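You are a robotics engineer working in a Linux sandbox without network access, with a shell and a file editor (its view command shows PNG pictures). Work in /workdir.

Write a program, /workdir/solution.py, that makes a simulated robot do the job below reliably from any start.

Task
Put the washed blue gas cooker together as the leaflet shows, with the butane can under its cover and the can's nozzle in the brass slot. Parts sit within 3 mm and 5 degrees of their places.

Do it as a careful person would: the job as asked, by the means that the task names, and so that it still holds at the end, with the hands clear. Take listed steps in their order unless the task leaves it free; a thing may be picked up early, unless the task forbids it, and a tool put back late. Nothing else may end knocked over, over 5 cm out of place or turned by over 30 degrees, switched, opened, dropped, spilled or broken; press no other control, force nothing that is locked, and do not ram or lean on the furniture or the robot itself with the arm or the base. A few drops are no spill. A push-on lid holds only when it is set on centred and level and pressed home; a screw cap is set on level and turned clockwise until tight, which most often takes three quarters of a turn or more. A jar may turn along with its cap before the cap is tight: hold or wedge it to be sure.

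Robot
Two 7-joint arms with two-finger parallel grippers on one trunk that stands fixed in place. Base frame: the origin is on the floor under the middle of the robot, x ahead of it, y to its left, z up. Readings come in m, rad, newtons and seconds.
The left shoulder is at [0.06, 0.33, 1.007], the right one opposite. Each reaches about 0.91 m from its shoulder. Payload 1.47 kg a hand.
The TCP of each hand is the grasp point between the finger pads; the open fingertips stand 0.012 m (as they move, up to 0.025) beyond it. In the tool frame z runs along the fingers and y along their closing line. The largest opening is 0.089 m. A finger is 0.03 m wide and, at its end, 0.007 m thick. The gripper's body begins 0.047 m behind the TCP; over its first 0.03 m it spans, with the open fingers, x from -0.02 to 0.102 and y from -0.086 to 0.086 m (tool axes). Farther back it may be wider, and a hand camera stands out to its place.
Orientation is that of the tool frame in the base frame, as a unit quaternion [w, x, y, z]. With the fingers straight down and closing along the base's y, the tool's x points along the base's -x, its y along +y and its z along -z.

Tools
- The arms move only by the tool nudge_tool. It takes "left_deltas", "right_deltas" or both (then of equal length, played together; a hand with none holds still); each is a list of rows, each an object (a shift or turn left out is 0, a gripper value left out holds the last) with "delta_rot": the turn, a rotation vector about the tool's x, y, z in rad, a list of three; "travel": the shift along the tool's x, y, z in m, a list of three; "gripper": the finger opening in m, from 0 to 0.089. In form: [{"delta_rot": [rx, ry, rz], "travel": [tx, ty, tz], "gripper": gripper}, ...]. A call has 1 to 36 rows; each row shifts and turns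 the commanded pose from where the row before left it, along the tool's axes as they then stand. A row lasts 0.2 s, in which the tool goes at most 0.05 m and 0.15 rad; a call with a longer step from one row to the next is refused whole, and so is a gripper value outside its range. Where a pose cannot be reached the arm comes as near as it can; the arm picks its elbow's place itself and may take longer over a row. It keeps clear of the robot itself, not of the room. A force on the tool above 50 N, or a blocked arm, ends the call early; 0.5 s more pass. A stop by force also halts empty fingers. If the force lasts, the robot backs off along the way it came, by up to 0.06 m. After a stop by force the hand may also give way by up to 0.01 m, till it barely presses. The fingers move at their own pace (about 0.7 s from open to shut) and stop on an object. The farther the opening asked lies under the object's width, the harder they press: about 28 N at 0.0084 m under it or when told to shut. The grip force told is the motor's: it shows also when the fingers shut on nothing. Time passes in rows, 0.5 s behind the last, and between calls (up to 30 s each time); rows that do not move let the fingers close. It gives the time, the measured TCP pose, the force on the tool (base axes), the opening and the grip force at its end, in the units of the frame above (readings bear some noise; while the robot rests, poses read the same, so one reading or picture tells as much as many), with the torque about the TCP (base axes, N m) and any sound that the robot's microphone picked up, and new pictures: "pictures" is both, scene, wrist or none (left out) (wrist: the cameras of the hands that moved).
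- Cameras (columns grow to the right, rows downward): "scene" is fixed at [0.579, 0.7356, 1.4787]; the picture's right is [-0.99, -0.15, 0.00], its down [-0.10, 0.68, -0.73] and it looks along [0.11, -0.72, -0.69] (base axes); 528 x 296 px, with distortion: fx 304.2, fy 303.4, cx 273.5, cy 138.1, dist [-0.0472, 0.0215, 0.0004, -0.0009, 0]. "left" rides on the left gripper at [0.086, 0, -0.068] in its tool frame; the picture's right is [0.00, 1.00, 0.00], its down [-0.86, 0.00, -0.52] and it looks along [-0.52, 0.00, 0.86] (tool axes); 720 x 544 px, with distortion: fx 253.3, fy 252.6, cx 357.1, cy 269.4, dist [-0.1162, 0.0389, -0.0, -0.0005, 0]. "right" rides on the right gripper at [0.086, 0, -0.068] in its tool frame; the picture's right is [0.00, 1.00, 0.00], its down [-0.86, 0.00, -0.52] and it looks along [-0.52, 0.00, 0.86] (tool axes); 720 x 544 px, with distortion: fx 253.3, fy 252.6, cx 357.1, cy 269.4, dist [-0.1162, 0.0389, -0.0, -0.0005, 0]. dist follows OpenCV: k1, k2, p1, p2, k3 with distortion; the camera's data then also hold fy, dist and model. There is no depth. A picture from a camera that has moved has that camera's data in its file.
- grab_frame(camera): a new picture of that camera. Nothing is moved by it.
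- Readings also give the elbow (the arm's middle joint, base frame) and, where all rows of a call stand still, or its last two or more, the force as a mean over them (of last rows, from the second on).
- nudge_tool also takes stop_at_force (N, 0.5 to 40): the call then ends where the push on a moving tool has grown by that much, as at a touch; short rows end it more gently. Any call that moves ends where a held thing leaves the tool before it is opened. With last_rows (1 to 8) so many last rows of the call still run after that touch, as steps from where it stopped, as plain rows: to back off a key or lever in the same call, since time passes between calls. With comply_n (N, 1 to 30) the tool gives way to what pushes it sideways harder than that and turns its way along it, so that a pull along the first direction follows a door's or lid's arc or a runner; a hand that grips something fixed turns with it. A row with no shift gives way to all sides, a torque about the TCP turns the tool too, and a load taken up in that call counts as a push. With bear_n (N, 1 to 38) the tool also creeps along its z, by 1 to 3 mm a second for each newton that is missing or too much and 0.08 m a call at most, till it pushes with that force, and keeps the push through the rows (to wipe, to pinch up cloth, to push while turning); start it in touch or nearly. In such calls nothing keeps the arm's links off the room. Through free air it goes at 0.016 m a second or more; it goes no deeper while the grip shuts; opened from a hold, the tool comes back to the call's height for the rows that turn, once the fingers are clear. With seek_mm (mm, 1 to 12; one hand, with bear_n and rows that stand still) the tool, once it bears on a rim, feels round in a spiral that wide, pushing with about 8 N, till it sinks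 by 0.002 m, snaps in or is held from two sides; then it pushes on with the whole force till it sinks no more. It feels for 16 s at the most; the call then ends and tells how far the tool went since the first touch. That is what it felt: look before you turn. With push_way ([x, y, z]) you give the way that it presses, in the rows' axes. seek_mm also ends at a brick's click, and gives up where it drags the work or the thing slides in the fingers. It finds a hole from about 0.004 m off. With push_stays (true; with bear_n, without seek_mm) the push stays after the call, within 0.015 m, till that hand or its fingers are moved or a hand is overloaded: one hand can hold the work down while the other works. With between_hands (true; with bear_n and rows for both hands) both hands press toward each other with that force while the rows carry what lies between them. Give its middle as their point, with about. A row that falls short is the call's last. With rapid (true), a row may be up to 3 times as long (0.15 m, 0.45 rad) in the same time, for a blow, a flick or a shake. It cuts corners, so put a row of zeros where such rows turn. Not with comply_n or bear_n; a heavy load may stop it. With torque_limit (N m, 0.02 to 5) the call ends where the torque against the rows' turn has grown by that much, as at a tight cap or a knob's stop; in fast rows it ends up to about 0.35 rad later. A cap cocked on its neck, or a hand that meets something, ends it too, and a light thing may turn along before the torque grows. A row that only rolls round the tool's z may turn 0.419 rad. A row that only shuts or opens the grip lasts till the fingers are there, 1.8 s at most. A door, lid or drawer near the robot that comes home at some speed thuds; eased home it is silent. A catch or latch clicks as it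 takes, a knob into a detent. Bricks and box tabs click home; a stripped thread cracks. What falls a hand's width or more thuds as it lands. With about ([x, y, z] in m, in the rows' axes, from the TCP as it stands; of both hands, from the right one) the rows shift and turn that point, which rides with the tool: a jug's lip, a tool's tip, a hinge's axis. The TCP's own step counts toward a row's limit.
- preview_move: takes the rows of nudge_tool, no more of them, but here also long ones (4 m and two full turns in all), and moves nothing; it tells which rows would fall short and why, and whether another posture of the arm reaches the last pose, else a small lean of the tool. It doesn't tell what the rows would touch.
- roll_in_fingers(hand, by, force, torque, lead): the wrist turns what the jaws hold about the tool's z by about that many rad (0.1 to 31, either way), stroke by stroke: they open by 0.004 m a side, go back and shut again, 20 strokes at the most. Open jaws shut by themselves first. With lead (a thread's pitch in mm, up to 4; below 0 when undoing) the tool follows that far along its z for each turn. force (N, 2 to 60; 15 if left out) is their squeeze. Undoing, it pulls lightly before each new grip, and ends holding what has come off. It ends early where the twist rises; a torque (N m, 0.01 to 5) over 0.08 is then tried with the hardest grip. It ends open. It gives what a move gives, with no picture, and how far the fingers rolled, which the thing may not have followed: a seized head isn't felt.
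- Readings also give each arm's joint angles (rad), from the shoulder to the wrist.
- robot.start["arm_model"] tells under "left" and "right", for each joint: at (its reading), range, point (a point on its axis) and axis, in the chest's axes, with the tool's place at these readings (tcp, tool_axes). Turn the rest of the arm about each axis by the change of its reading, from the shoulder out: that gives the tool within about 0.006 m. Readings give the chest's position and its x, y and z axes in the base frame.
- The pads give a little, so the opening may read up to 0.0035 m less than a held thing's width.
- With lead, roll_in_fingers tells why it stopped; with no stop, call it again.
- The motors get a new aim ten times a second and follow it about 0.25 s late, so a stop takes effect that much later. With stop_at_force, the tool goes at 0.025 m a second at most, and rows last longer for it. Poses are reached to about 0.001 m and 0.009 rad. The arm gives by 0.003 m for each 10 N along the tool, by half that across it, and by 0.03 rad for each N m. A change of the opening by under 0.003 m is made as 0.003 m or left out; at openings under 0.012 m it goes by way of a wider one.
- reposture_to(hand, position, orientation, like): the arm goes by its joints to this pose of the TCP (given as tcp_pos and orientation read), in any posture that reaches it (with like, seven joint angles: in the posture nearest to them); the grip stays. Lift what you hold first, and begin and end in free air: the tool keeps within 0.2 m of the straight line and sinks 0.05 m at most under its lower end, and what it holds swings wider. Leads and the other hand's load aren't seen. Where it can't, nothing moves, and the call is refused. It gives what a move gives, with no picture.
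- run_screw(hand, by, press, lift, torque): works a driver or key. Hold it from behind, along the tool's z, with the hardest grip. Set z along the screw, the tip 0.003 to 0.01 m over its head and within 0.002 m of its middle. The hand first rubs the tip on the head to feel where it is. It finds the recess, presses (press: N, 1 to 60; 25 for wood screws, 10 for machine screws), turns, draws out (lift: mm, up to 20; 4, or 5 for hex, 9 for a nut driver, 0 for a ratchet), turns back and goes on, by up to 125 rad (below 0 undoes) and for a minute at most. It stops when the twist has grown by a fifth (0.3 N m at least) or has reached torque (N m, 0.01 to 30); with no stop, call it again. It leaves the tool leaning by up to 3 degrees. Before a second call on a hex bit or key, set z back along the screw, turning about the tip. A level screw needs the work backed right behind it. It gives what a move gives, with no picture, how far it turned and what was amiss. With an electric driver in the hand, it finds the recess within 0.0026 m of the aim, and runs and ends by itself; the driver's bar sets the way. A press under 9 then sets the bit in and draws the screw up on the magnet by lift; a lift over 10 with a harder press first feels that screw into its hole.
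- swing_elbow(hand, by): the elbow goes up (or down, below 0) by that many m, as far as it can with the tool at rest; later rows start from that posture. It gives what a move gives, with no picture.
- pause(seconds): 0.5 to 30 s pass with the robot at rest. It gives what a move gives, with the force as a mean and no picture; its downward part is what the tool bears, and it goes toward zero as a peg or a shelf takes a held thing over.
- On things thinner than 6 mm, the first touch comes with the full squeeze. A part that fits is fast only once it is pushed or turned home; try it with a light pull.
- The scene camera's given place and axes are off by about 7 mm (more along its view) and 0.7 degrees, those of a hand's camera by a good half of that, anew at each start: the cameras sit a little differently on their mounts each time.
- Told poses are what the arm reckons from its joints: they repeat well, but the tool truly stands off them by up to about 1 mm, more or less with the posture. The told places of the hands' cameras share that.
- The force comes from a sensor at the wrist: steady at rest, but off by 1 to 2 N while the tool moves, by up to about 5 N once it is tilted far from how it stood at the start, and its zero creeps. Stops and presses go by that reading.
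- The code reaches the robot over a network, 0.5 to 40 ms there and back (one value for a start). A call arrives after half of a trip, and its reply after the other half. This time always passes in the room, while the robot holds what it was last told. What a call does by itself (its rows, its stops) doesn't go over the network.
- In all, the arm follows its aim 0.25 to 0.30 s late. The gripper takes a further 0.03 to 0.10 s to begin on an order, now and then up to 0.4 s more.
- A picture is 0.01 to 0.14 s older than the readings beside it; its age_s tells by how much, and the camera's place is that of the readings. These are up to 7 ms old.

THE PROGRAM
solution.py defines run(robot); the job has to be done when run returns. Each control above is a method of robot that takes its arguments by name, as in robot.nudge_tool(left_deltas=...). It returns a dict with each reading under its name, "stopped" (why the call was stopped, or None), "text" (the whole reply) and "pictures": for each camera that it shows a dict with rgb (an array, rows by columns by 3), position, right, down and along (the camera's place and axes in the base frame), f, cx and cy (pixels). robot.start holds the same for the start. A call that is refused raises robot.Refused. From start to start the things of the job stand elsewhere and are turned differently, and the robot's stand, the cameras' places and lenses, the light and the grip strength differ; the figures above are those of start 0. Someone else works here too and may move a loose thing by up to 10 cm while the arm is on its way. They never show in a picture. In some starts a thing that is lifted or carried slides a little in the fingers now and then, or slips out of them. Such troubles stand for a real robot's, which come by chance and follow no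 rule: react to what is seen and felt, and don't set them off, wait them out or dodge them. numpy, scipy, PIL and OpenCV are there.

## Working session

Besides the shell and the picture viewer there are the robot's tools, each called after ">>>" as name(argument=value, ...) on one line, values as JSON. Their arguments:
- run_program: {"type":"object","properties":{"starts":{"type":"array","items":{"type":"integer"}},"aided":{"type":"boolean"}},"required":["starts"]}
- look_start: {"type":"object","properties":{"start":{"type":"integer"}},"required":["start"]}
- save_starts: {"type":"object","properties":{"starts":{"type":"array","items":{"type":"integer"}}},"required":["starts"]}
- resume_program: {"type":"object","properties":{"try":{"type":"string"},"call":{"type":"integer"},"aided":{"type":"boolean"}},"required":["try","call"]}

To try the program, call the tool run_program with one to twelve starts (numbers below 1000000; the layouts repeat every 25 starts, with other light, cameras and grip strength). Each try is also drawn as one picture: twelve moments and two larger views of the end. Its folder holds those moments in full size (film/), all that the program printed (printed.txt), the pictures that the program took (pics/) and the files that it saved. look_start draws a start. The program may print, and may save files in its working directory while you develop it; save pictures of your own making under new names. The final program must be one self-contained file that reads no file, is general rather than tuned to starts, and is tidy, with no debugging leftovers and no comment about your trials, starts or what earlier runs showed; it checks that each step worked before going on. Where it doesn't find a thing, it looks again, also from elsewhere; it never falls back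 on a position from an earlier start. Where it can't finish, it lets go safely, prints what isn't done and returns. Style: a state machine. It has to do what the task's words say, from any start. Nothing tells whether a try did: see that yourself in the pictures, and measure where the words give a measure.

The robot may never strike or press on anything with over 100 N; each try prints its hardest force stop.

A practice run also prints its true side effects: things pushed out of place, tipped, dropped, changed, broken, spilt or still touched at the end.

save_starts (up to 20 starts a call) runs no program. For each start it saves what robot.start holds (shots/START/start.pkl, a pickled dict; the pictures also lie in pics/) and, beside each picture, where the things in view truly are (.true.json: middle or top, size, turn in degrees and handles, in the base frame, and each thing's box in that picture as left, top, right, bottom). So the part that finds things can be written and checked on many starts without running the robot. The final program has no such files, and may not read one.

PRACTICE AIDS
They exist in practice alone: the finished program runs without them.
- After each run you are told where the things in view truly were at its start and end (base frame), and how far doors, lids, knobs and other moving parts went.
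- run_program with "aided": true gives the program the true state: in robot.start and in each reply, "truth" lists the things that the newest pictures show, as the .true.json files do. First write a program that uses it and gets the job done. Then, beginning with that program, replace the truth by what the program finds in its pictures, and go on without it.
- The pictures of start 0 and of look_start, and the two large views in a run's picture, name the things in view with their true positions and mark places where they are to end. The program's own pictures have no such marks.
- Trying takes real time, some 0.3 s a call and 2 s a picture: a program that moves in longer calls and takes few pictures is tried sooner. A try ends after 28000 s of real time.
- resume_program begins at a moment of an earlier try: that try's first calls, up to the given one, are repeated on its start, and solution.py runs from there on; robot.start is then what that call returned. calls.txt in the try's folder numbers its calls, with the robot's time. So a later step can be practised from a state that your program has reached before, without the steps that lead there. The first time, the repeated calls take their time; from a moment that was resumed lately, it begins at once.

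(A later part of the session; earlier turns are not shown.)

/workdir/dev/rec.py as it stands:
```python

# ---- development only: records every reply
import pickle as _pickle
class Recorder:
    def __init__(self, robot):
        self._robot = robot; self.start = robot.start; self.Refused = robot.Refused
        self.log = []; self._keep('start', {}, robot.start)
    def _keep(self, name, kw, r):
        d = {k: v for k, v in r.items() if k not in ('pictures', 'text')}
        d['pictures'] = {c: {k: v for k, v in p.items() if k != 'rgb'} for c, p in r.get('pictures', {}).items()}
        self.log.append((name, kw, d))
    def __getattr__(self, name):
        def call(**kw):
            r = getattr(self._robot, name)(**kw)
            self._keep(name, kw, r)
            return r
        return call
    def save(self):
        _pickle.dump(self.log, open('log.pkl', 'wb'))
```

```bash
cd /workdir; wc -l src/*.py dev/*.py; cat dev/build.sh; cat src/a_geom.py src/b_kin.py src/c_shapes.py
```

```text
   108 src/a_geom.py
    88 src/b_kin.py
   175 src/c_shapes.py
   184 src/d_models.py
   242 src/e_fit.py
   266 src/f_find.py
   372 src/g_plan.py
    93 src/h_arm.py
   491 src/i_job.py
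    54 dev/ba.py
    30 dev/brief.py
    11 dev/calls.py
    22 dev/data.py
    31 dev/e1.py
    29 dev/e2.py
    22 dev/e3.py
    24 dev/env.py
    28 dev/f1.py
    19 dev/f2.py
    16 dev/f3.py
    17 dev/h1.py
    66 dev/hook.py
    22 dev/lib.py
    14 dev/m1.py
    74 dev/m2.py
    10 dev/m3.py
     9 dev/m4.py
    18 dev/mont.py
    13 dev/p1.py
    18 dev/p2.py
     9 dev/p3.py
    62 dev/pm.py
    19 dev/rec.py
    14 dev/s1.py
     4 dev/sub.py
    16 dev/t_kin.py
    33 dev/x2.py
    54 dev/xlib.py
  2777 total
#!/bin/bash
cd /workdir; if [ "$1" = final ]; then cat src/*.py > solution.py; else cat src/*.py dev/rec.py dev/hook.py $1 > solution.py; fi; python -c "import solution"
"""Assembles the blue gas cooker as its leaflet shows.

The hand cameras find each part by fitting an edge model of it to their pictures.  A planner picks a hand
and a grasp that suit both the place where the part lies and its seat on the cooker.  A state machine
takes the parts through look, grasp, carry, align, seat, release and check, in the leaflet's order.
All lengths are in metres, angles in radians, and poses are 4 x 4 matrices in the base frame.
"""
import collections
import copy
import enum
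import functools
import itertools
import math
import traceback

import cv2
import numpy as np
from scipy import ndimage
from scipy.spatial.transform import Rotation

# ---------------------------------------------------------------------------------------------- geometry

X, Y, Z = np.eye(3)
MM = 0.001
DEG = math.pi / 180


def unit(v):
    v = np.asarray(v, float)
    return v / np.maximum(np.linalg.norm(v, axis=-1, keepdims=True), 1e-12)


def rot(vector):
    """The rotation matrix of a rotation vector."""
    return Rotation.from_rotvec(vector).as_matrix()


def rotvec(matrix):
    return Rotation.from_matrix(matrix).as_rotvec()


def pose(position=(0, 0, 0), rotation=None):
    T = np.eye(4)
    T[:3, 3] = position
    if rotation is not None:
        T[:3, :3] = rotation
    return T


def inverse(T):
    return pose(-T[:3, :3].T @ T[:3, 3], T[:3, :3].T)


def apply(T, points):
    return np.asarray(points) @ T[:3, :3].T + T[:3, 3]


def shifted(T, shift):
    """The pose moved by a shift given in the base frame."""
    return pose(T[:3, 3] + shift, T[:3, :3])


def turn_z(angle):
    return pose(rotation=rot(Z * angle))


def swing(a, b):
    """The rotation vector of the least turn that takes direction a to direction b."""
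    axis = np.cross(a, b)
    if np.linalg.norm(axis) < 1e-9:
        axis = np.cross(a, X if abs(a[0]) < 0.9 else Y)
    return unit(axis) * angle_between(a, b)


def angle_between(a, b):
    return math.atan2(np.linalg.norm(np.cross(a, b)), np.dot(a, b))


def wrap(angle, period=2 * math.pi):
    return (angle + period / 2) % period - period / 2


def heading(T):
    return math.atan2(T[1, 0], T[0, 0])


def gap(A, B):
    """The distance and the angle between two poses."""
    return np.linalg.norm(A[:3, 3] - B[:3, 3]), np.linalg.norm(rotvec(A[:3, :3].T @ B[:3, :3]))


def nudged(T, step):
    """The pose after a small shift and a small turn about its own origin, both along the base's axes."""
    return pose(T[:3, 3] + step[:3], rot(step[3:]) @ T[:3, :3])


def offset_from(T, reference):
    return np.r_[T[:3, 3] - reference[:3, 3], rotvec(T[:3, :3] @ reference[:3, :3].T)]


def line(start, end, step):
    """Evenly spaced poses from start (left out) to end."""
    change = offset_from(end, start)
    count = math.ceil(max(1, np.linalg.norm(change[:3]) / step, np.linalg.norm(change[3:]) / min(0.14, 8 * step)))
    return [nudged(start, change * k / count) for k in range(1, count + 1)]


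FINGERS_DOWN = np.diag([-1.0, 1.0, -1.0])

# -------------------------------------------------------------------------------------------- kinematics


class Chain:
    """One arm's joints, with forward and inverse kinematics for many poses at a time."""

    def __init__(self, start, hand):
        model = start["arm_model"][hand]
        chest = pose(start["chest position"], np.array(start["chest axes"]).T)
        self.zero = np.array(model["at"])
        self.low, self.high = np.array(model["range"]).T
        self.axes = unit(np.array(model["axis"]) @ chest[:3, :3].T)
        self.points = apply(chest, model["point"])
        self.tool = pose(apply(chest, model["tcp"]), told_pose(start, hand)[:3, :3])
        self.shoulder = self.points[0]
        self.skews = np.array([np.cross(np.eye(3), a) for a in self.axes])

    def forward(self, q):
        """Tool rotations and positions, and each joint's axis and point, for rows of joint angles."""
        R, t = np.tile(np.eye(3), (len(q), 1, 1)), np.zeros((len(q), 3))
        axes, points = [], []
        for j, K in enumerate(self.skews):
            axes.append(R @ self.axes[j])
            points.append(R @ self.points[j] + t)
            d = (q[:, j] - self.zero[j])[:, None, None]
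            R = R @ (np.eye(3) + np.sin(d) * K + (1 - np.cos(d)) * (K @ K))
            t = points[-1] - R @ self.points[j]
        return R @ self.tool[:3, :3], R @ self.tool[:3, 3] + t, np.stack(axes, 1), np.stack(points, 1)

    def solve(self, targets, seeds, rounds=40, settle=0.25):
        """Damped least squares from the seeds; the spare joint settles toward an upright elbow."""
        targets = np.asarray(targets)
        q = np.array(np.broadcast_to(seeds, (len(targets), 7)), float)
        low, high = self.low + 0.04, self.high - 0.04
        high[3] = 2.75
        for k in range(rounds + 1):
            R, p, axes, points = self.forward(q)
            error = np.hstack([targets[:, :3, 3] - p, 0.2 * rotvec(targets[:, :3, :3] @ R.transpose(0, 2, 1))])
            if k == rounds:
                break
            J = np.concatenate([np.cross(axes, p[:, None] - points), 0.2 * axes], 2).transpose(0, 2, 1)
            damping = 1e-5 + 0.05 * (error ** 2).sum(1)[:, None, None]
            Jinv = np.linalg.solve(J @ J.transpose(0, 2, 1) + damping * np.eye(6), J).transpose(0, 2, 1)
            wish = 3 * (np.maximum(low + 0.3 - q, 0) - np.maximum(q - high + 0.3, 0))
            wish[:, 2] -= 0.7 * q[:, 2]
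            wish *= settle if k < rounds - 5 else 0
            step = wish + (Jinv @ (error[:, :, None] - J @ wish[:, :, None]))[:, :, 0]
            step /= np.maximum(1, np.abs(step).max(1, keepdims=True) / 0.4)
            q = np.clip(q + step, low, high)
        return q, np.linalg.norm(error, axis=1) < 0.5 * MM

    def strain(self, q):
        """How awkward postures are: near a joint's end, stretched out, or with a low elbow or wrist."""
        points = self.forward(q)[3]
        room = np.minimum(q - self.low, self.high - q)
        return (np.maximum(0.35 - room, 0).sum(1) * 4 + np.maximum(1.1 - q[:, 3], 0) ** 2 * 12
                + np.maximum(q[:, 3] - 2.55, 0) * 4 + np.maximum(0.25 - np.abs(q[:, 5]), 0) * 2
                + np.maximum(self.shoulder[2] + 0.05 - points[:, 3, 2], 0) * 10 + 0.1 * np.abs(q[:, 2]))

    def postures(self, targets):
        """The least strained posture for each pose, and its strain (infinite where out of reach)."""
        targets = np.asarray(targets)
        way = targets[:, :3, 3] - self.shoulder
        seeds = np.tile([0.0, 0.3, 0.0, 1.6, 0.0, 1.3, 0.0], (len(targets), 1))
        straight = self.forward(seeds[:1])[1][0] - self.shoulder
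        seeds[:, 0] = wrap(np.arctan2(way[:, 1], way[:, 0]) - math.atan2(straight[1], straight[0])) * self.axes[0, 2]
        R, _, axes, _ = self.forward(seeds)
        local = R.transpose(0, 2, 1) @ targets[:, :3, :3]
        roll = np.arctan2(local[:, 1, 0] - local[:, 0, 1], local[:, 0, 0] + local[:, 1, 1])
        seeds[:, 6] = roll * np.sign((axes[:, 6] * R[:, :, 2]).sum(1))
        other = seeds.copy()
        other[:, 6] -= np.sign(seeds[:, 6]) * 2 * math.pi
        near_end = np.abs(seeds[:, 6]) > 2.2
        q, ok = self.solve(targets, np.clip(seeds, self.low, self.high))
        strain = np.where(ok, self.strain(q), np.inf)
        if near_end.any():
            q2, ok2 = self.solve(targets[near_end], np.clip(other[near_end], self.low, self.high))
            strain2 = np.where(ok2, self.strain(q2), np.inf)
            better = strain2 < strain[near_end]
            index = np.flatnonzero(near_end)[better]
            q[index], strain[index] = q2[better], strain2[better]
        return q, strain


def told_pose(reply, hand):
    w, x, y, z = reply[hand + "_orientation"]
    return pose(reply[hand + "_tcp_pos"], Rotation.from_quat([x, y, z, w]).as_matrix())

# ------------------------------------------------------------------------------------------------ shapes
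# A shape gives the distance of points from its surface, and samples along its edges.  A sample is one row:
# a point on the core of a rounded edge, the edge's direction, the normals of its two faces, its radius,
# its colour, and whether it shows also where both faces are seen.  Shapes are written down in millimetres.

ANY, BLUE, BRASS, BLACK, SILVER, GREEN, YELLOW = range(7)
POINT, ALONG, FACE_A, FACE_B, RADIUS, COLOUR, CREASE = slice(0, 3), slice(3, 6), slice(6, 9), slice(9, 12), 12, 13, 14


def samples(points, along, face_a, face_b, radius, colour, crease):
    rows = np.empty((len(points), 15))
    rows[:, POINT], rows[:, ALONG], rows[:, FACE_A], rows[:, FACE_B] = points, along, face_a, face_b
    rows[:, RADIUS:] = radius, colour, crease
    return rows


def spread(start, end, pitch):
    count = max(1, int(round(np.linalg.norm(np.subtract(end, start)) / pitch)))
    return start + np.subtract(end, start) * ((np.arange(count) + 0.5) / count)[:, None]


class Box:
    """A box with rounded edges.  It shows no edges when its pitch is None."""

    def __init__(self, xs, ys, zs, colour=ANY, radius=0.0, pitch=None, crease=False, frame=None):
        low, high = np.array([xs, ys, zs], float).T * MM
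        self.frame = (np.eye(4) if frame is None else frame) @ pose((low + high) / 2)
        self.half, self.radius, self.colour = np.abs(high - low) / 2, radius * MM, colour
        self.corners = apply(self.frame, np.array(list(itertools.product((-1, 1), repeat=3))) * self.half)
        rows = [np.empty((0, 15))]
        core, R = self.half - self.radius, self.frame[:3, :3]
        for k, sa, sb in itertools.product(range(3) if pitch else (), (-1, 1), (-1, 1)):
            a, b = np.eye(3)[(k + 1) % 3] * sa, np.eye(3)[(k + 2) % 3] * sb
            reach = np.eye(3)[k] * max(core[k] - MM, 0)
            points = apply(self.frame, spread(core * (a + b) - reach, core * (a + b) + reach, pitch * MM))
            rows.append(samples(points, R[:, k], R @ a, R @ b, self.radius, colour, crease))
        self.edges = np.vstack(rows)

    def distance(self, points):
        q = np.abs((points - self.frame[:3, 3]) @ self.frame[:3, :3]) - self.half + self.radius
        outside = np.maximum(q, 0)
        return np.sqrt(np.einsum("ij,ij->i", outside, outside)) + np.minimum(q.max(1), 0) - self.radius


class Lathe:
    """A solid of revolution about z.  Its profile runs anticlockwise through (r, z[, radius[, crease]])."""

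    CELL = 0.5 * MM

    def __init__(self, profile, colour, pitch=3.0, centre=(0, 0)):
        table = np.array([(*row, 0, 0)[:4] for row in profile], float) * [MM, MM, MM, 1]
        self.outline, self.colour, self.centre = table[:, :2], colour, np.array([*centre, 0.0]) * MM
        sides = np.roll(self.outline, -1, 0) - self.outline
        normals = unit(sides[:, ::-1] * [1, -1])
        rows = []
        for (r, z, radius, crease), before, after, side in zip(table, np.roll(normals, 1, 0), normals, sides):
            convex = before[0] * after[1] - before[1] * after[0] > 1e-6
            if r > 0 and (convex or crease):
                core = np.array([r, z]) - radius * (before + after) / (1 + before @ after)
                count = int(np.clip(2 * math.pi * r / (pitch * MM), 12, 120))
                a = (np.arange(count) + 0.5) * 2 * math.pi / count
                out = np.c_[np.cos(a), np.sin(a), 0 * a]
                rows.append(samples(self.centre + out * core[0] + Z * core[1], np.cross(Z, out),
                                    out * before[0] + Z * before[1], out * after[0] + Z * after[1],
                                    radius, colour, crease))
            if after[0] > 0.999 and side[1] > 4 * MM:
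                points = self.centre + spread(Z * (z + MM), Z * (z + side[1] - MM), pitch * MM)
                rows += [samples(points, Z * sign, 0, 0, r, colour, 0) for sign in (-1, 1)]
        self.edges = np.vstack(rows)
        r, low, high = self.outline[:, 0].max(), self.outline[:, 1].min(), self.outline[:, 1].max()
        self.corners = self.centre + np.array(list(itertools.product((-r, r), (-r, r), (low, high))))
        self.origin = np.array([0, low - 0.02])
        self.table = None

    def tabulate(self):
        outline = self.outline
        if outline[:, 0].min() <= 0:
            outline = np.where(outline <= [0, -np.inf], [-1, 0] + outline * [0, 1], outline)
        contour = (outline / MM).astype(np.float32)
        rs, zs = (np.arange(a, b + 0.02, self.CELL) / MM for a, b in zip(self.origin, self.outline.max(0)))
        return np.array([[-cv2.pointPolygonTest(contour, (r, z), True) * MM for z in zs] for r in rs])

    def distance(self, points):
        if self.table is None:
            self.table = self.tabulate()
        p = points - self.centre
        cell = (np.stack([np.hypot(p[:, 0], p[:, 1]), p[:, 2]]) - self.origin[:, None]) / self.CELL
        inside = np.clip(cell, 0, np.array(self.table.shape)[:, None] - 1)
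        near = ndimage.map_coordinates(self.table, inside, order=1)
        beyond = np.hypot(*(cell - inside)) * self.CELL
        return np.where(beyond > 0, np.hypot(near, beyond), near)


class Placed:
    """A solid moved to another pose."""

    def __init__(self, solid, T):
        self.solid, self.back, self.corners, self.edges = solid, inverse(T), apply(T, solid.corners), solid.edges.copy()
        self.edges[:, POINT] = apply(T, solid.edges[:, POINT])
        for direction in (ALONG, FACE_A, FACE_B):
            self.edges[:, direction] = solid.edges[:, direction] @ T[:3, :3].T

    def distance(self, points):
        return self.solid.distance(apply(self.back, points))


class Shape:
    """Boxes and lathes joined into one rigid thing.  Its skin is a cloud of points on its edges and round sides."""

    def __init__(self, solids):
        self.solids = solids
        corners = np.vstack([s.corners for s in solids])
        self.low, self.high = corners.min(0), corners.max(0)
        self.middle, self.reach = (self.low + self.high) / 2, np.linalg.norm(self.high - self.low) / 2
        edges = []
        for solid in solids:
            rows = solid.edges
            surface = rows[:, POINT] + unit(rows[:, FACE_A] + rows[:, FACE_B]) * rows[:, RADIUS, None]
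            for other in solids:
                if other is not solid and len(rows):
                    free = other.distance(surface) > 0.3 * MM
                    rows, surface = rows[free], surface[free]
            edges.append(rows)
        self.edges = rows = np.vstack(edges)
        outward = unit(rows[:, FACE_A] + rows[:, FACE_B])
        rims, rods = outward.any(1), rows[~outward.any(1)][::6]
        spokes = unit(np.cross(rods[:, ALONG], (0.6, 0.7, 0.1))) * rods[:, RADIUS, None]
        round_sides = [rods[:, POINT] + spokes * math.cos(a) + np.cross(rods[:, ALONG], spokes) * math.sin(a)
                       for a in np.arange(12) * 30 * DEG]
        self.skin = np.vstack([(rows[:, POINT] + outward * rows[:, RADIUS, None])[rims], *round_sides])

    def distance(self, points):
        return np.min([solid.distance(points) for solid in self.solids], 0)

    def hides(self, points, eye):
        """Which points the shape hides from the eye; all in the shape's own frame."""
        ray = eye - points
        length = np.linalg.norm(ray, axis=1)
        ray /= length[:, None]
        hidden = np.zeros(len(points), bool)
        inverse_ray = 1 / np.where(np.abs(ray) < 1e-9, 1e-9, ray)
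        for solid in self.solids:
            ends = (np.array([solid.corners.min(0), solid.corners.max(0)])[:, None] - points) * inverse_ray
            t, leave = np.maximum(ends.min(0).max(1), 1.5 * MM), np.minimum(ends.max(0).min(1), length)
            live = np.flatnonzero((t < leave) & ~hidden)
            for _ in range(30):
                if not len(live):
                    break
                d = solid.distance(points[live] + ray[live] * t[live, None])
                hidden[live[d < -0.15 * MM]] = True
                t[live] += np.maximum(d, 0.9 * MM)
                live = live[~hidden[live] & (t[live] < leave[live])]
        return hidden


def visible_edges(rows, eye):
    """The samples that show from the eye: their rows, surface points, outward normals, and which are outlines."""
    along = rows[:, ALONG]
    sight = eye - rows[:, POINT]
    sight -= along * (sight * along).sum(1, keepdims=True)
    span = np.linalg.norm(sight, axis=1)
    sight /= span[:, None]
    radius = rows[:, RADIUS]
    lean = np.minimum(radius / span, 0.99)
    a, b = ((rows[:, face] * sight).sum(1) - lean for face in (FACE_A, FACE_B))
    middle = rows[:, FACE_A] + rows[:, FACE_B]
    rod = ~middle.any(1)
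    out = np.cross(along, sight)
    out *= np.where(rod | ((out * middle).sum(1) >= 0), 1, -1)[:, None]
    outline = rod | (a * b < 0)
    crease = ~outline & (a > 0) & (rows[:, CREASE] > 0)
    normal = np.where(outline[:, None], out * np.sqrt(1 - lean ** 2)[:, None] + sight * lean[:, None], unit(middle))
    keep = outline | crease
    return rows[keep], (rows[:, POINT] + normal * radius[:, None])[keep], out[keep], outline[keep]
```

```bash
cd /workdir; cat src/d_models.py src/e_fit.py
```

```text
# ---------------------------------------------------------------------------------------------- the hand

WIDE_OPEN = 0.0889
FINGER_TIP, PAD_HALF = 11.3 * MM, 15 * MM
NOMINAL_MOUNT = pose([0.0866, 0, -0.068], np.array([[0, 1, 0], [-0.8557, 0, -0.5175], [-0.5175, 0, 0.8557]]).T)


def finger_reach(opening):
    """How much farther the fingers stand out than when wide open: they swing on links."""
    return math.sqrt(0.055 ** 2 - (0.035465 - (WIDE_OPEN - opening) / 2) ** 2) - 0.042039


@functools.lru_cache(maxsize=64)
def hand_shape(opening):
    """The hand as its own camera sees it."""
    w, out = opening / 2 / MM, finger_reach(opening) / MM
    solids = [Box((-27, 27), (-54, 54), (-150, -46), radius=6)]
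    for s in (-1, 1):
        solids += [Box((-15.1, 15.1), (s * (w + 0.1), s * (w + 7.8)), (out - 27, out + 11.1), BLACK, 1.2, 1.5),
                   Box((-9.7, 9.7), (s * (w + 3), s * (w + 12.9)), (out - 36, out - 1.1), BLACK, 0.8, 3),
                   Box((-17, 17), (s * (w + 1), s * (w + 20)), (out - 50, out - 26)),
                   Box((-10, 10), (s * (w + 10), s * (w + 42)), (out - 70, out - 33)),
                   Box((-17, 17), (s * min(12, w + 2), s * (w + 20)), (-70, out - 40))]
    return Shape(solids)


def whole_hand(opening):
    """The hand with its camera and wrist, for the other hand to keep off."""
    return Shape(hand_shape(opening).solids + [Box((-65, 105), (-25, 25), (-125, -60)), Box((-48, 48), (-48, 48), (-290, -120))])


def balls(xs, ys, zs, radius):
    return np.array([(*p, radius) for p in itertools.product(xs, ys, zs)], float) * MM


@functools.lru_cache(maxsize=64)
def hand_balls(opening):
    """Balls (x, y, z, radius) that fill the hand with its camera and wrist."""
    w, out = opening / 2 / MM, finger_reach(opening) / MM
    knuckle_y, knuckle_z = np.interp(w, (0, 28, 44.5), (46, 69, 78)), np.interp(w, (0, 28, 44.5), (-48, -55, -69))
    rows = [balls((-13, 13), np.linspace(-40, 40, 7), (-59,), 12),
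            balls((-14, 14), (-34, 0, 34), (-80, -105, -130), 21), balls((0,), (0,), (-160, -200, -240), 48),
            balls((-50,), (-12, 12), (-92, -110), 13), balls((55, 72), (0,), (-100,), 12),
            balls((78,), (-9, 9), (-78,), 8), balls((90,), (-9, 9), (-68, -88), 8), balls((98,), (-9, 9), (-77,), 8)]
    for s in (-1, 1):
        rows += [balls(np.linspace(-14, 14, 8), (s * (w + 1), s * (w + 6.5)), out + np.array([10.5, 6, 0, -8, -17, -25]), 1),
                 balls((-6.5, 0, 6.5), (s * (w + 10),), out + np.array([-2, -8, -15, -22]), 2.8),
                 balls((-9, 0, 9), (s * (w + 11),), (out - 33,), 7.5), balls((0,), (s * (w + 25),), (out - 47,), 9),
                 balls((0,), (s * knuckle_y,), (knuckle_z,), 9)]
    return np.vstack(rows)


class Grip:
    """A way to hold a part: the tool's pose in the part's frame, and the finger openings that go with it.

    The pads close along the y axis of base, on a band that stands along its z axis.  The tool leans about the
    closing line, camera up for a positive lean, and the pads' lowest corner is at the height low."""

    def __init__(self, base, width, low, lean, wide, loose, cost=0.0):
        self.width, self.wide, self.loose = width * MM, wide * MM, loose * MM
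        self.cost = cost + (lean / 50) ** 2
        R = rot(Y * lean * DEG) @ FINGERS_DOWN
        side = 1 if lean >= 0 else -1
        corner = np.array([side * PAD_HALF * (1 - abs(lean) / 45), 0, low * MM])
        tip = corner + side * PAD_HALF * R[:, 0]
        self.tool = base @ pose(tip - (FINGER_TIP + finger_reach(self.width)) * R[:, 2], R)


# ------------------------------------------------------------------------------- the cooker and its parts
# The body's frame lies under the middle of its box: x points to the can's bay, -y to the front with the knob.
# A part's frame lies under its middle as it stands upright.

POST_X, DECK, BAY_X, BAY_FLOOR = -42.3, 66.2, 87.8, 26.7


def at(x=0.0, y=0.0, z=0.0, turn=0.0):
    return pose(np.array([x, y, z]) * MM, rot(Z * turn * DEG))


class Thing:
    """Something to find in pictures.  Its colour shows in a blob of some radius round a point of it."""

    def __init__(self, name, shape, colour, blob_at, blob_radius, symmetry):
        self.name, self.shape, self.colour = name, shape, colour
        self.blob_at, self.blob_radius = np.array(blob_at) * MM, blob_radius * MM
        self.round = symmetry is None
        self.period = 2 * math.pi / (symmetry or 24)
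        self.turns = np.array([turn_z(k * self.period) for k in range(symmetry or 24)])


class Part(Thing):
    """A loose part.  It first meets the cooker at entry over its seat, stands a push of that many newtons on the
    way in, and may be let go from caught downward.  Its back grips take it when it lies on its back."""

    def __init__(self, *look, seat, entry, caught, push, grips, back_grips=()):
        super().__init__(*look)
        self.seat, self.entry, self.caught, self.push = seat, entry * MM, caught * MM, push
        self.grips, self.back_grips = ([grip for grip in some if self.fits(grip)] for some in (grips, back_grips))

    def fits(self, grip):
        spheres = hand_balls(grip.wide)
        return (self.shape.distance(apply(grip.tool, spheres[:, :3])) - spheres[:, 3]).min() > MM


def body_shape():
    solids = [Box((-129.7, 45.8), (-94.6, 94.6), (5.6, DECK), BLUE, 3.7, 6),
              Box((-125, 129.7), (-94.6, 94.6), (5.6, BAY_FLOOR), BLUE, 3.7, 6),
              Lathe([(7.6, 60), (12, 60), (12, 80.5), (9.5, 83), (7.6, 83, 0, 1)], SILVER, 2.5, (POST_X, 0)),
              Box((BAY_X - 10, BAY_X + 10), (-78.8, -62.4), (18, 53.2), ANY, 0.5, 3),
              Box((BAY_X - 34.2, BAY_X + 34.2), (65.3, 78.5), (18, 67.1), SILVER, 3, 4),
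              Box((0, 32), (-114, -94), (18, 52))]
    for s in (-1, 1):
        solids.append(Box((BAY_X + s * 4.6, BAY_X + s * 34), (-78.8, -62.4), (18, 70.7), ANY, 3, 4))
        solids += [Box((x - 5, x + 5), (s * 70, s * 80), (0, 8), BLACK, 0, 12) for x in (-110, 110)]
        solids += [Box((BAY_X + s * 28, BAY_X + s * 32), (y - 3, y + 3), (18, 50), BLACK, 0, 4) for y in (-30.2, 44.9)]
    return Shape(solids)


def support_shape():
    solids = [Lathe([(61.7, 0), (65, 0), (65, 12.6, 0.5), (61.7, 12.6, 0.5)], BLACK, 4)]
    for k in range(4):
        frame = at(turn=45 + 90 * k)
        solids += [Box((54.5, 62.8), (-2.3, 2.3), (0, 44.5), BLACK, 0.7, 4, frame=frame),
                   Box((33.4, 77.6), (-2.2, 2.2), (42.5, 57), BLACK, 0.7, 4, frame=frame)]
    return Shape(solids)


def overturned(height):
    return pose(Z * height * MM, rot(X * math.pi))


def disc_grips(width, low, base=np.eye(4)):
    return [Grip(base, width, low, lean, wide, width + 14, cost)
            for lean in (-15, 0, 15, 30, 45, 60) for wide, cost in ((width + 26, 0), (width + 12, 0.5))]


BOARD_THICKNESS = 12 * MM
BOARD = Thing("board", Shape([Box((-160, 160), (-440, 440), (-12, 0), YELLOW, 0.5, 12)]), YELLOW, (0, 0, 0), 150, 2)
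BODY = Part("cooker body", body_shape(), BLUE, (POST_X, 0, 60), 90, 1, seat=at(), entry=0, caught=0, push=0,
            grips=[Grip(at(POST_X, turn=turn), 24, DECK + 6, lean, 60, 50)
                   for turn in range(0, 360, 15) for lean in (0, 20, 40)])
FEET = np.array([(x, y, 0) for x in (-110, 110) for y in (-75, 75)]) * MM
LYING = pose(rotation=np.array([Z, -Y, X]).T)

PAN = Part("drip pan", Shape([Lathe([(12.7, 0), (69.8, 0, 1), (70.8, 16, 0.8), (68, 16, 0.8), (66.9, 3.1, 0, 1),
                                     (12.7, 3.1)], SILVER, 4)]), SILVER, (0, 0, 6), 70, None,
           seat=at(POST_X, 0, DECK), entry=17, caught=10, push=4,
           grips=[Grip(at(y=s * 68.2), 4, 5, lean, 26, 18) for s in (-1, 1) for lean in (0, 15, 30)])
CUP = Part("silver cup", Shape([Lathe([(12.2, 0), (17.7, 0, 0.5), (17.7, 13.4), (26, 13.4, 0.5), (26, 24, 1, 1),
                                       (19.8, 24, 1, 1), (19.8, 16.9), (12.2, 16.9, 0, 1)], SILVER, 2.5)]),
           SILVER, (0, 0, 14), 26, None,
           seat=at(POST_X, 0, DECK + 3), entry=14, caught=8, push=7,
           grips=disc_grips(52, 6), back_grips=disc_grips(52, 3, overturned(24)))
RING = Part("brass ring", Shape([Lathe([(14.1, 0), (18.7, 0, 0.5), (18.7, 6.4), (27, 6.4, 0.3), (27, 17, 1.2),
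                                        (14.1, 17, 1, 1)], BRASS, 2.5)]), BRASS, (0, 0, 12), 27, None,
            seat=at(POST_X, 0, DECK + 3 + 17.6), entry=6.5, caught=3.5, push=3.5,
            grips=disc_grips(54, 3.5), back_grips=disc_grips(54, 3, overturned(17)))
CAP = Part("black cap", Shape([Lathe([(0, 0), (12.5, 0), (12.5, 7.2), (28, 7.2), (28, 11.7), (25.7, 14), (0, 14)],
                                     BLACK, 2.5)]), BLACK, (0, 0, 11), 28, None,
           seat=at(POST_X, 0, DECK + 3 + 17.6 + 9.8), entry=7.2, caught=4.2, push=3.5,
           grips=disc_grips(56, 3.5), back_grips=disc_grips(56, 2.3, overturned(14)))
SUPPORT = Part("pan support", support_shape(), BLACK, (0, 0, 10), 70, 4,
               seat=at(POST_X, 0, DECK + 3), entry=13, caught=7, push=4,
               grips=[Grip(at(turn=45) @ at(x=54, turn=turn), 4.5, 36, lean, 30, 22)
                      for turn in (0, 180) for lean in (-15, 0, 15, 30, 45, 60)],
               back_grips=[Grip(overturned(57) @ at(x=63.3, turn=turn), 3.3, 43, lean, 28, 22)
                           for turn in (90, 270) for lean in (0, 30, 60)])
CAN = Part("butane can", Shape([Lathe([(0, 0), (28, 0, 2), (28, 36.4, 0, 1), (28, 99.7, 0, 1), (28, 104), (23.9, 113.8),
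                                       (15.1, 119.5), (16.1, 119.5), (16.1, 124.4, 0.5, 1), (2.7, 124.4), (2.7, 137),
                                       (0, 137)], ANY, 3)]), GREEN, (0, 0, 68), 28, None,
           seat=at(BAY_X, 63.7, 57.5, -90) @ LYING, entry=40, caught=6, push=5,
           grips=[Grip(at(z=z) @ LYING @ at(turn=turn), 56, -11, lean, 86, 58, abs(z - 62) / 20)
                  for z in (62, 72) for turn in (0, 180) for lean in range(-60, 61, 15)])
COVER = Part("can cover", Shape([Box((-37.8, 37.8), (-81.8, 81.8), (0, 68), BLUE, 0.3, 5, True),
                                 Box((-6.7, 6.7), (-24.8, 24.8), (64, 84), BLACK, 2.9, 3)]), BLUE, (0, 0, 62), 38, 2,
             seat=at(BAY_X, 0, BAY_FLOOR), entry=60, caught=8, push=3.5,
             grips=[Grip(at(turn=turn), width, 70, lean, width + 30, width + 16, cost)
                    for turn, width, cost in ((90, 13.4, 0), (0, 49.6, 1.2)) for lean in range(-45, 61, 15)])
PARTS = (PAN, CUP, RING, CAP, SUPPORT, CAN, COVER)

# The table under the board, and the room behind the board where the leaflet leans; both in the board's frame.
TABLE = Shape([Box((-230, 800), (-900, 900), (-80, -12))])
LEAFLET = Shape([Box((0, 60), (-340, 340), (0, 335), frame=at(180, 0, -12) @ pose(rotation=rot(Y * 35 * DEG)))])

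# ------------------------------------------------------------------------------------------ edge fitting


def ramp(value, low, high):
    return np.clip((value - low) / (high - low), 0, 1)


def told_camera(picture):
    u, _, v = np.linalg.svd(np.array([picture["right"], picture["down"], picture["along"]]).T)
    return pose(picture["position"], u @ v)


class View:
    """One picture of a hand camera, with its colour classes.  Its screens are the hand and what that holds."""

    def __init__(self, picture, opening, lens):
        self.lens, self.hand = lens, hand_shape(round(opening, 4))
        self.tool = told_camera(picture) @ inverse(NOMINAL_MOUNT)
        self.screens = {self.hand: self.tool}
        self.focal = np.array([picture["f"], picture.get("fy", picture["f"])])
        self.centre = np.array([picture["cx"], picture["cy"]])
        self.dist = np.array(picture.get("dist", np.zeros(5)), float)
        self.size = np.array(picture["rgb"].shape[1::-1])
        self.image = cv2.GaussianBlur(np.asarray(picture["rgb"], np.float32), (0, 0), 0.7)
        self.classes = self.classify()
        self.grains = {}

    def classify(self):
        """How well each pixel suits each colour class, after evening out the picture's colour cast."""
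        image = cv2.GaussianBlur(self.image, (0, 0), 0.7) + 4
        few = image[::4, ::4].reshape(-1, 3)
        white = np.ones(3)
        for limit in (0.3, 0.16, 0.1):
            even = few / white
            grey = few[(np.ptp(even, axis=1) < limit * even.max(1)) & (few.min(1) > 70) & (few.max(1) < 245)]
            if len(grey) > 200:
                white = np.median(grey / grey.mean(1, keepdims=True), 0)
        r, g, b = np.moveaxis(image / white.astype(np.float32), 2, 0)
        top, least = np.maximum(np.maximum(r, g), b), np.minimum(np.minimum(r, g), b)
        light = top / np.percentile(few.max(1), 85)
        warm, tint = (r - b) / (r + b), 1 - least / top
        classes = np.ones((7, *r.shape), np.float32)
        classes[BLUE] = ramp(-warm, 0.1, 0.2) * ramp(b / g, 1.0, 1.1) * ramp(b - r, 8, 16)
        classes[BRASS] = ramp(warm, 0.36, 0.5) * ramp(r / g, 1.08, 1.2)
        classes[BLACK] = ramp(-light, -0.85, -0.55) * ramp(least - top, -34, -18)
        classes[SILVER] = ramp(-tint, -0.3, -0.18) * ramp(light, 0.25, 0.4)
        classes[GREEN] = ramp(g / r, 1.2, 1.4) * ramp(g / b, 1.1, 1.25) * ramp(g - r, 10, 20)
        classes[YELLOW] = ramp(warm, 0.03, 0.1) * (1 - classes[BRASS]) * ramp(g / b, 1.05, 1.15) * ramp(light, 0.25, 0.4)
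        return classes

    def grain(self, blur):
        """The picture's edge directions, as doubled angles so that they can be blurred."""
        if not self.grains:
            dx, dy = (cv2.Sobel(self.image, cv2.CV_32F, *order, scale=1 / 8) for order in ((1, 0), (0, 1)))
            xx, yy, xy = (dx * dx).sum(2), (dy * dy).sum(2), (dx * dy).sum(2)
            energy = xx + yy + 1e-6
            contrast = np.maximum(np.sqrt(energy) / (self.image.max(2) + 60) - 0.008, 0)
            self.grains[0] = np.dstack([xx - yy, 2 * xy]) * (contrast / (contrast + 0.03) / energy)[..., None]
        if blur not in self.grains:
            self.grains[blur] = cv2.GaussianBlur(self.grains[0], (0, 0), blur)
        return self.grains[blur]

    def unmasked(self):
        """One where the picture shows the room, nought where it shows a screen."""
        grid = np.stack(np.meshgrid(*(np.arange(3.5, n, 8) for n in self.size)), -1)
        matrix = np.array([[self.focal[0], 0, self.centre[0]], [0, self.focal[1], self.centre[1]], [0, 0, 1]])
        rays = cv2.undistortPoints(grid.reshape(-1, 1, 2), matrix, self.dist)[:, 0]
        points = apply(self.camera, 0.25 * unit(np.c_[rays, np.ones(len(rays))]))
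        hidden = np.any([shape.hides(apply(inverse(T), points), apply(inverse(T), self.camera[:3, 3]))
                         for shape, T in self.screens.items()], 0).reshape(grid.shape[:2])
        return cv2.resize(1 - cv2.dilate(hidden.astype(np.float32), np.ones((2, 2))), tuple(map(int, self.size)))

    def add_screen(self, shape, T):
        self.screens[shape] = T
        self.__dict__.pop("unmasked", None)

    def shows(self, pixels):
        return self.read(self.unmasked, pixels) * self.within(pixels, 2)

    def evidence(self, shape, T, shifts, blur, rough=False):
        """For each shift of the shape: how much of its outline lies on like edges, and how much of it is in view.
        A rough answer also counts edges that the shape itself hides."""
        eye = apply(inverse(T), self.camera[:3, 3])
        rows, points, out, outline = visible_edges(shape.edges, eye)
        few = np.arange(0, len(rows), 1 + len(rows) // (120 if rough else 240))
        if not rough:
            few = few[~shape.hides(points[few] + out[few] * outline[few, None] * 0.4 * MM, eye)]
        if not len(few):
            return np.zeros((2, len(shifts)))
        M = inverse(self.camera) @ T
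        local = apply(M, points[few])
        u, v = unit(self.pixels(local + rows[few, ALONG] @ M[:3, :3].T * 0.2 * MM) - self.pixels(local)).T
        pixels = self.pixels((local + (shifts @ self.camera[:3, :3])[:, None]).astype(np.float32))
        weight = np.where(outline[few], 1, 0.5) * (self.within(pixels) if shape is self.hand else self.shows(pixels))
        match = (self.read(self.grain(blur), pixels) * np.c_[v * v - u * u, -2 * u * v]).sum(2)
        return np.array([(match * weight).sum(1), weight.sum(1)])

    @property
    def camera(self):
        return self.tool @ self.lens.mount

    def pixels(self, local):
        """Where points given in the camera's frame show."""
        depth = np.maximum(local[..., 2], 1e-3)
        x, y = np.clip(local[..., 0] / depth, -3, 3), np.clip(local[..., 1] / depth, -3, 3)
        k1, k2, p1, p2, k3 = self.dist.tolist()
        r2 = x * x + y * y
        scale = 1 + r2 * (k1 + r2 * (k2 + r2 * k3))
        bent = np.stack([x * scale + 2 * p1 * x * y + p2 * (r2 + 2 * x * x),
                         y * scale + p1 * (r2 + 2 * y * y) + 2 * p2 * x * y], -1)
        return bent * self.focal.astype(x.dtype) + self.centre.astype(x.dtype)

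    def project(self, points):
        return self.pixels(apply(inverse(self.camera), points))

    def scale(self, point):
        """Pixels to the metre at a point."""
        return self.focal[0] / np.linalg.norm(point - self.camera[:3, 3])

    def within(self, pixels, border=6):
        return ((pixels > border) & (pixels < self.size - border)).all(-1)

    @staticmethod
    def read(image, pixels):
        flat = pixels.reshape(-1, pixels.shape[-2], 2).astype(np.float32)
        values = [cv2.remap(image, flat[k:k + 30000], None, cv2.INTER_LINEAR, borderMode=cv2.BORDER_REPLICATE)
                  for k in range(0, len(flat), 30000)]
        return np.concatenate(values).reshape(*pixels.shape[:-1], *image.shape[2:])


class Lens:
    """Where a hand's camera truly sits on the tool."""

    def __init__(self):
        self.mount = NOMINAL_MOUNT.copy()


class Trace:
    """The visible edge samples of one shape in one view, and the picture's edges nearest to them."""

    STEP = 0.5

    def __init__(self, view, shape, T, others=()):
        self.view = view
        eye = view.camera[:3, 3]
        rows, points, out, outline = visible_edges(shape.edges, apply(inverse(T), eye))
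        world = apply(T, points)
        keep = view.within(view.project(world))
        probe = world + out @ T[:3, :3].T * np.where(outline, 0.4 * MM, 0)[:, None]
        for other, place in {**dict(others), **view.screens, shape: T}.items():
            back, live = inverse(place), np.flatnonzero(keep)
            keep[live[other.hides(apply(back, probe[live]), apply(back, eye))]] = False
        self.points, self.out, self.along = points[keep], out[keep], rows[keep, ALONG]
        self.outline, self.colour = outline[keep], rows[keep, COLOUR].astype(int)

    def place(self, T):
        """The samples in the camera's frame, their pixels, and the outward normals in the picture."""
        view = self.view
        M = inverse(view.camera) @ T
        local = apply(M, self.points)
        pixels = view.pixels(local)
        along = unit(view.pixels(local + self.along @ M[:3, :3].T * 0.2 * MM) - pixels)
        normals = along[:, ::-1] * [1, -1]
        outward = view.pixels(local + self.out @ M[:3, :3].T * 0.2 * MM) - pixels
        return local, pixels, normals * np.where((normals * outward).sum(1) < 0, -1, 1)[:, None]

    def search(self, T, span):
        """Looks across each sample, up to span pixels far, for an edge with the right colour inside it."""
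        view = self.view
        _, pixels, normals = self.place(T)
        offsets = np.arange(-span - 1, span + 1.01, self.STEP)
        line = pixels[:, None] + normals[:, None] * offsets[:, None]
        along = normals[:, None, ::-1] * [1, -1]
        profile = sum(view.read(view.image, line + along * k) for k in (-1.5, 0, 1.5)) / 3
        slope = np.linalg.norm(profile[:, 2:] - profile[:, :-2], axis=2) / (profile[:, 1:-1].max(2) + 60)
        suits = np.ones_like(slope)
        for colour in set(self.colour[self.outline]) - {ANY, SILVER}:
            mine = self.outline & (self.colour == colour)
            inside = view.read(view.classes[colour], line[mine, 1:-1] - normals[mine, None] * 1.8)
            glare = ramp(view.read(view.image, line[mine, 1:-1] - normals[mine, None] * 1.8).max(2), 215, 245)
            suits[mine] = 0.25 + 0.75 * np.maximum(inside, glare * (colour == BRASS))
        before, here, after = slope[:, :-2], slope[:, 1:-1], slope[:, 2:]
        merit = np.where((here >= before) & (here > after), np.sqrt(here) * suits[:, 1:-1], 0)
        merit *= np.exp(-0.5 * (offsets[2:-2] / (0.6 * span)) ** 2)
        rows, best = np.arange(len(pixels)), merit.argmax(1)
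        a, b, c = before[rows, best], here[rows, best], after[rows, best]
        offset = offsets[2:-2][best] + self.STEP * np.clip(0.5 * (a - c) / np.minimum(a - 2 * b + c, -1e-9), -1, 1)
        self.strength = ramp(b, 0.015, 0.07) * suits[:, 1:-1][rows, best] * (merit[rows, best] > 0)
        self.targets, self.normals, self.offset = pixels + normals * offset[:, None], normals, offset

    def equations(self, T, scale):
        """Weights and misses in pixels, and their slopes for moving the shape and for moving the camera."""
        view = self.view
        camera = view.camera
        local = apply(inverse(camera) @ T, self.points)
        pixels = view.pixels(local)
        miss = ((pixels - self.targets) * self.normals).sum(1)
        slope = np.stack([((view.pixels(local + e * 1e-5) - pixels) * self.normals).sum(1) for e in np.eye(3)], 1) / 1e-5
        weight = self.strength * np.where(self.outline, 1, 0.5) / (1 + (miss / scale) ** 2) ** 2
        world = slope @ camera[:3, :3].T
        by_shape = np.hstack([world, np.cross(self.points @ T[:3, :3].T, world)])
        return weight, miss, by_shape, -np.hstack([slope, np.cross(local, slope)])

    def agreement(self):
        """The weighted count of samples that lie on an edge of the picture, and the count of all."""
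        weight = np.where(self.outline, 1, 0.5)
        return (weight * ramp(self.strength, 0.1, 0.6) * ramp(-np.abs(self.offset), -1.5, -0.7)).sum(), weight.sum()


class Fit:
    """A pose found in pictures, the share of the model's edges that bear it out, and how many were in view."""

    def __init__(self, T, score, seen):
        self.pose, self.score, self.seen = T, score, seen
        self.merit = score * seen / (seen + 25)
        self.sure = self.merit > 0.35


def fit_pose(shape, T, views, others=(), spans=(8, 5, 3, 2, 2), slack=(0.02, 0.02, 0.02, 0.3, 0.3, 0.3), axes=None):
    """Moves a shape till its edges lie on those in the views.  slack says how far it may stray along the axes."""
    first = T
    turn = np.kron(np.eye(2), np.eye(3) if axes is None else axes)
    prior = turn @ np.diag(1 / np.square(slack)) @ turn.T
    traces = []
    for k, span in enumerate(spans):
        if k % 2 == 0:
            traces = [t for t in (Trace(view, shape, T, others) for view in views) if len(t.points) > 5]
        for trace in traces:
            trace.search(T, span)
        for _ in range(3):
            A, b = prior.copy(), prior @ offset_from(T, first)
            for trace in traces:
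                weight, miss, J, _ = trace.equations(T, max(0.5 * span, 0.8))
                A += J.T @ (J * weight[:, None])
                b += J.T @ (weight * miss)
            T = nudged(T, -np.linalg.solve(A, b))
    for trace in traces:
        trace.search(T, 2)
    good, seen = np.sum([(0, 0)] + [trace.agreement() for trace in traces], 0)
    return Fit(T, good / max(seen, 1), seen)
```

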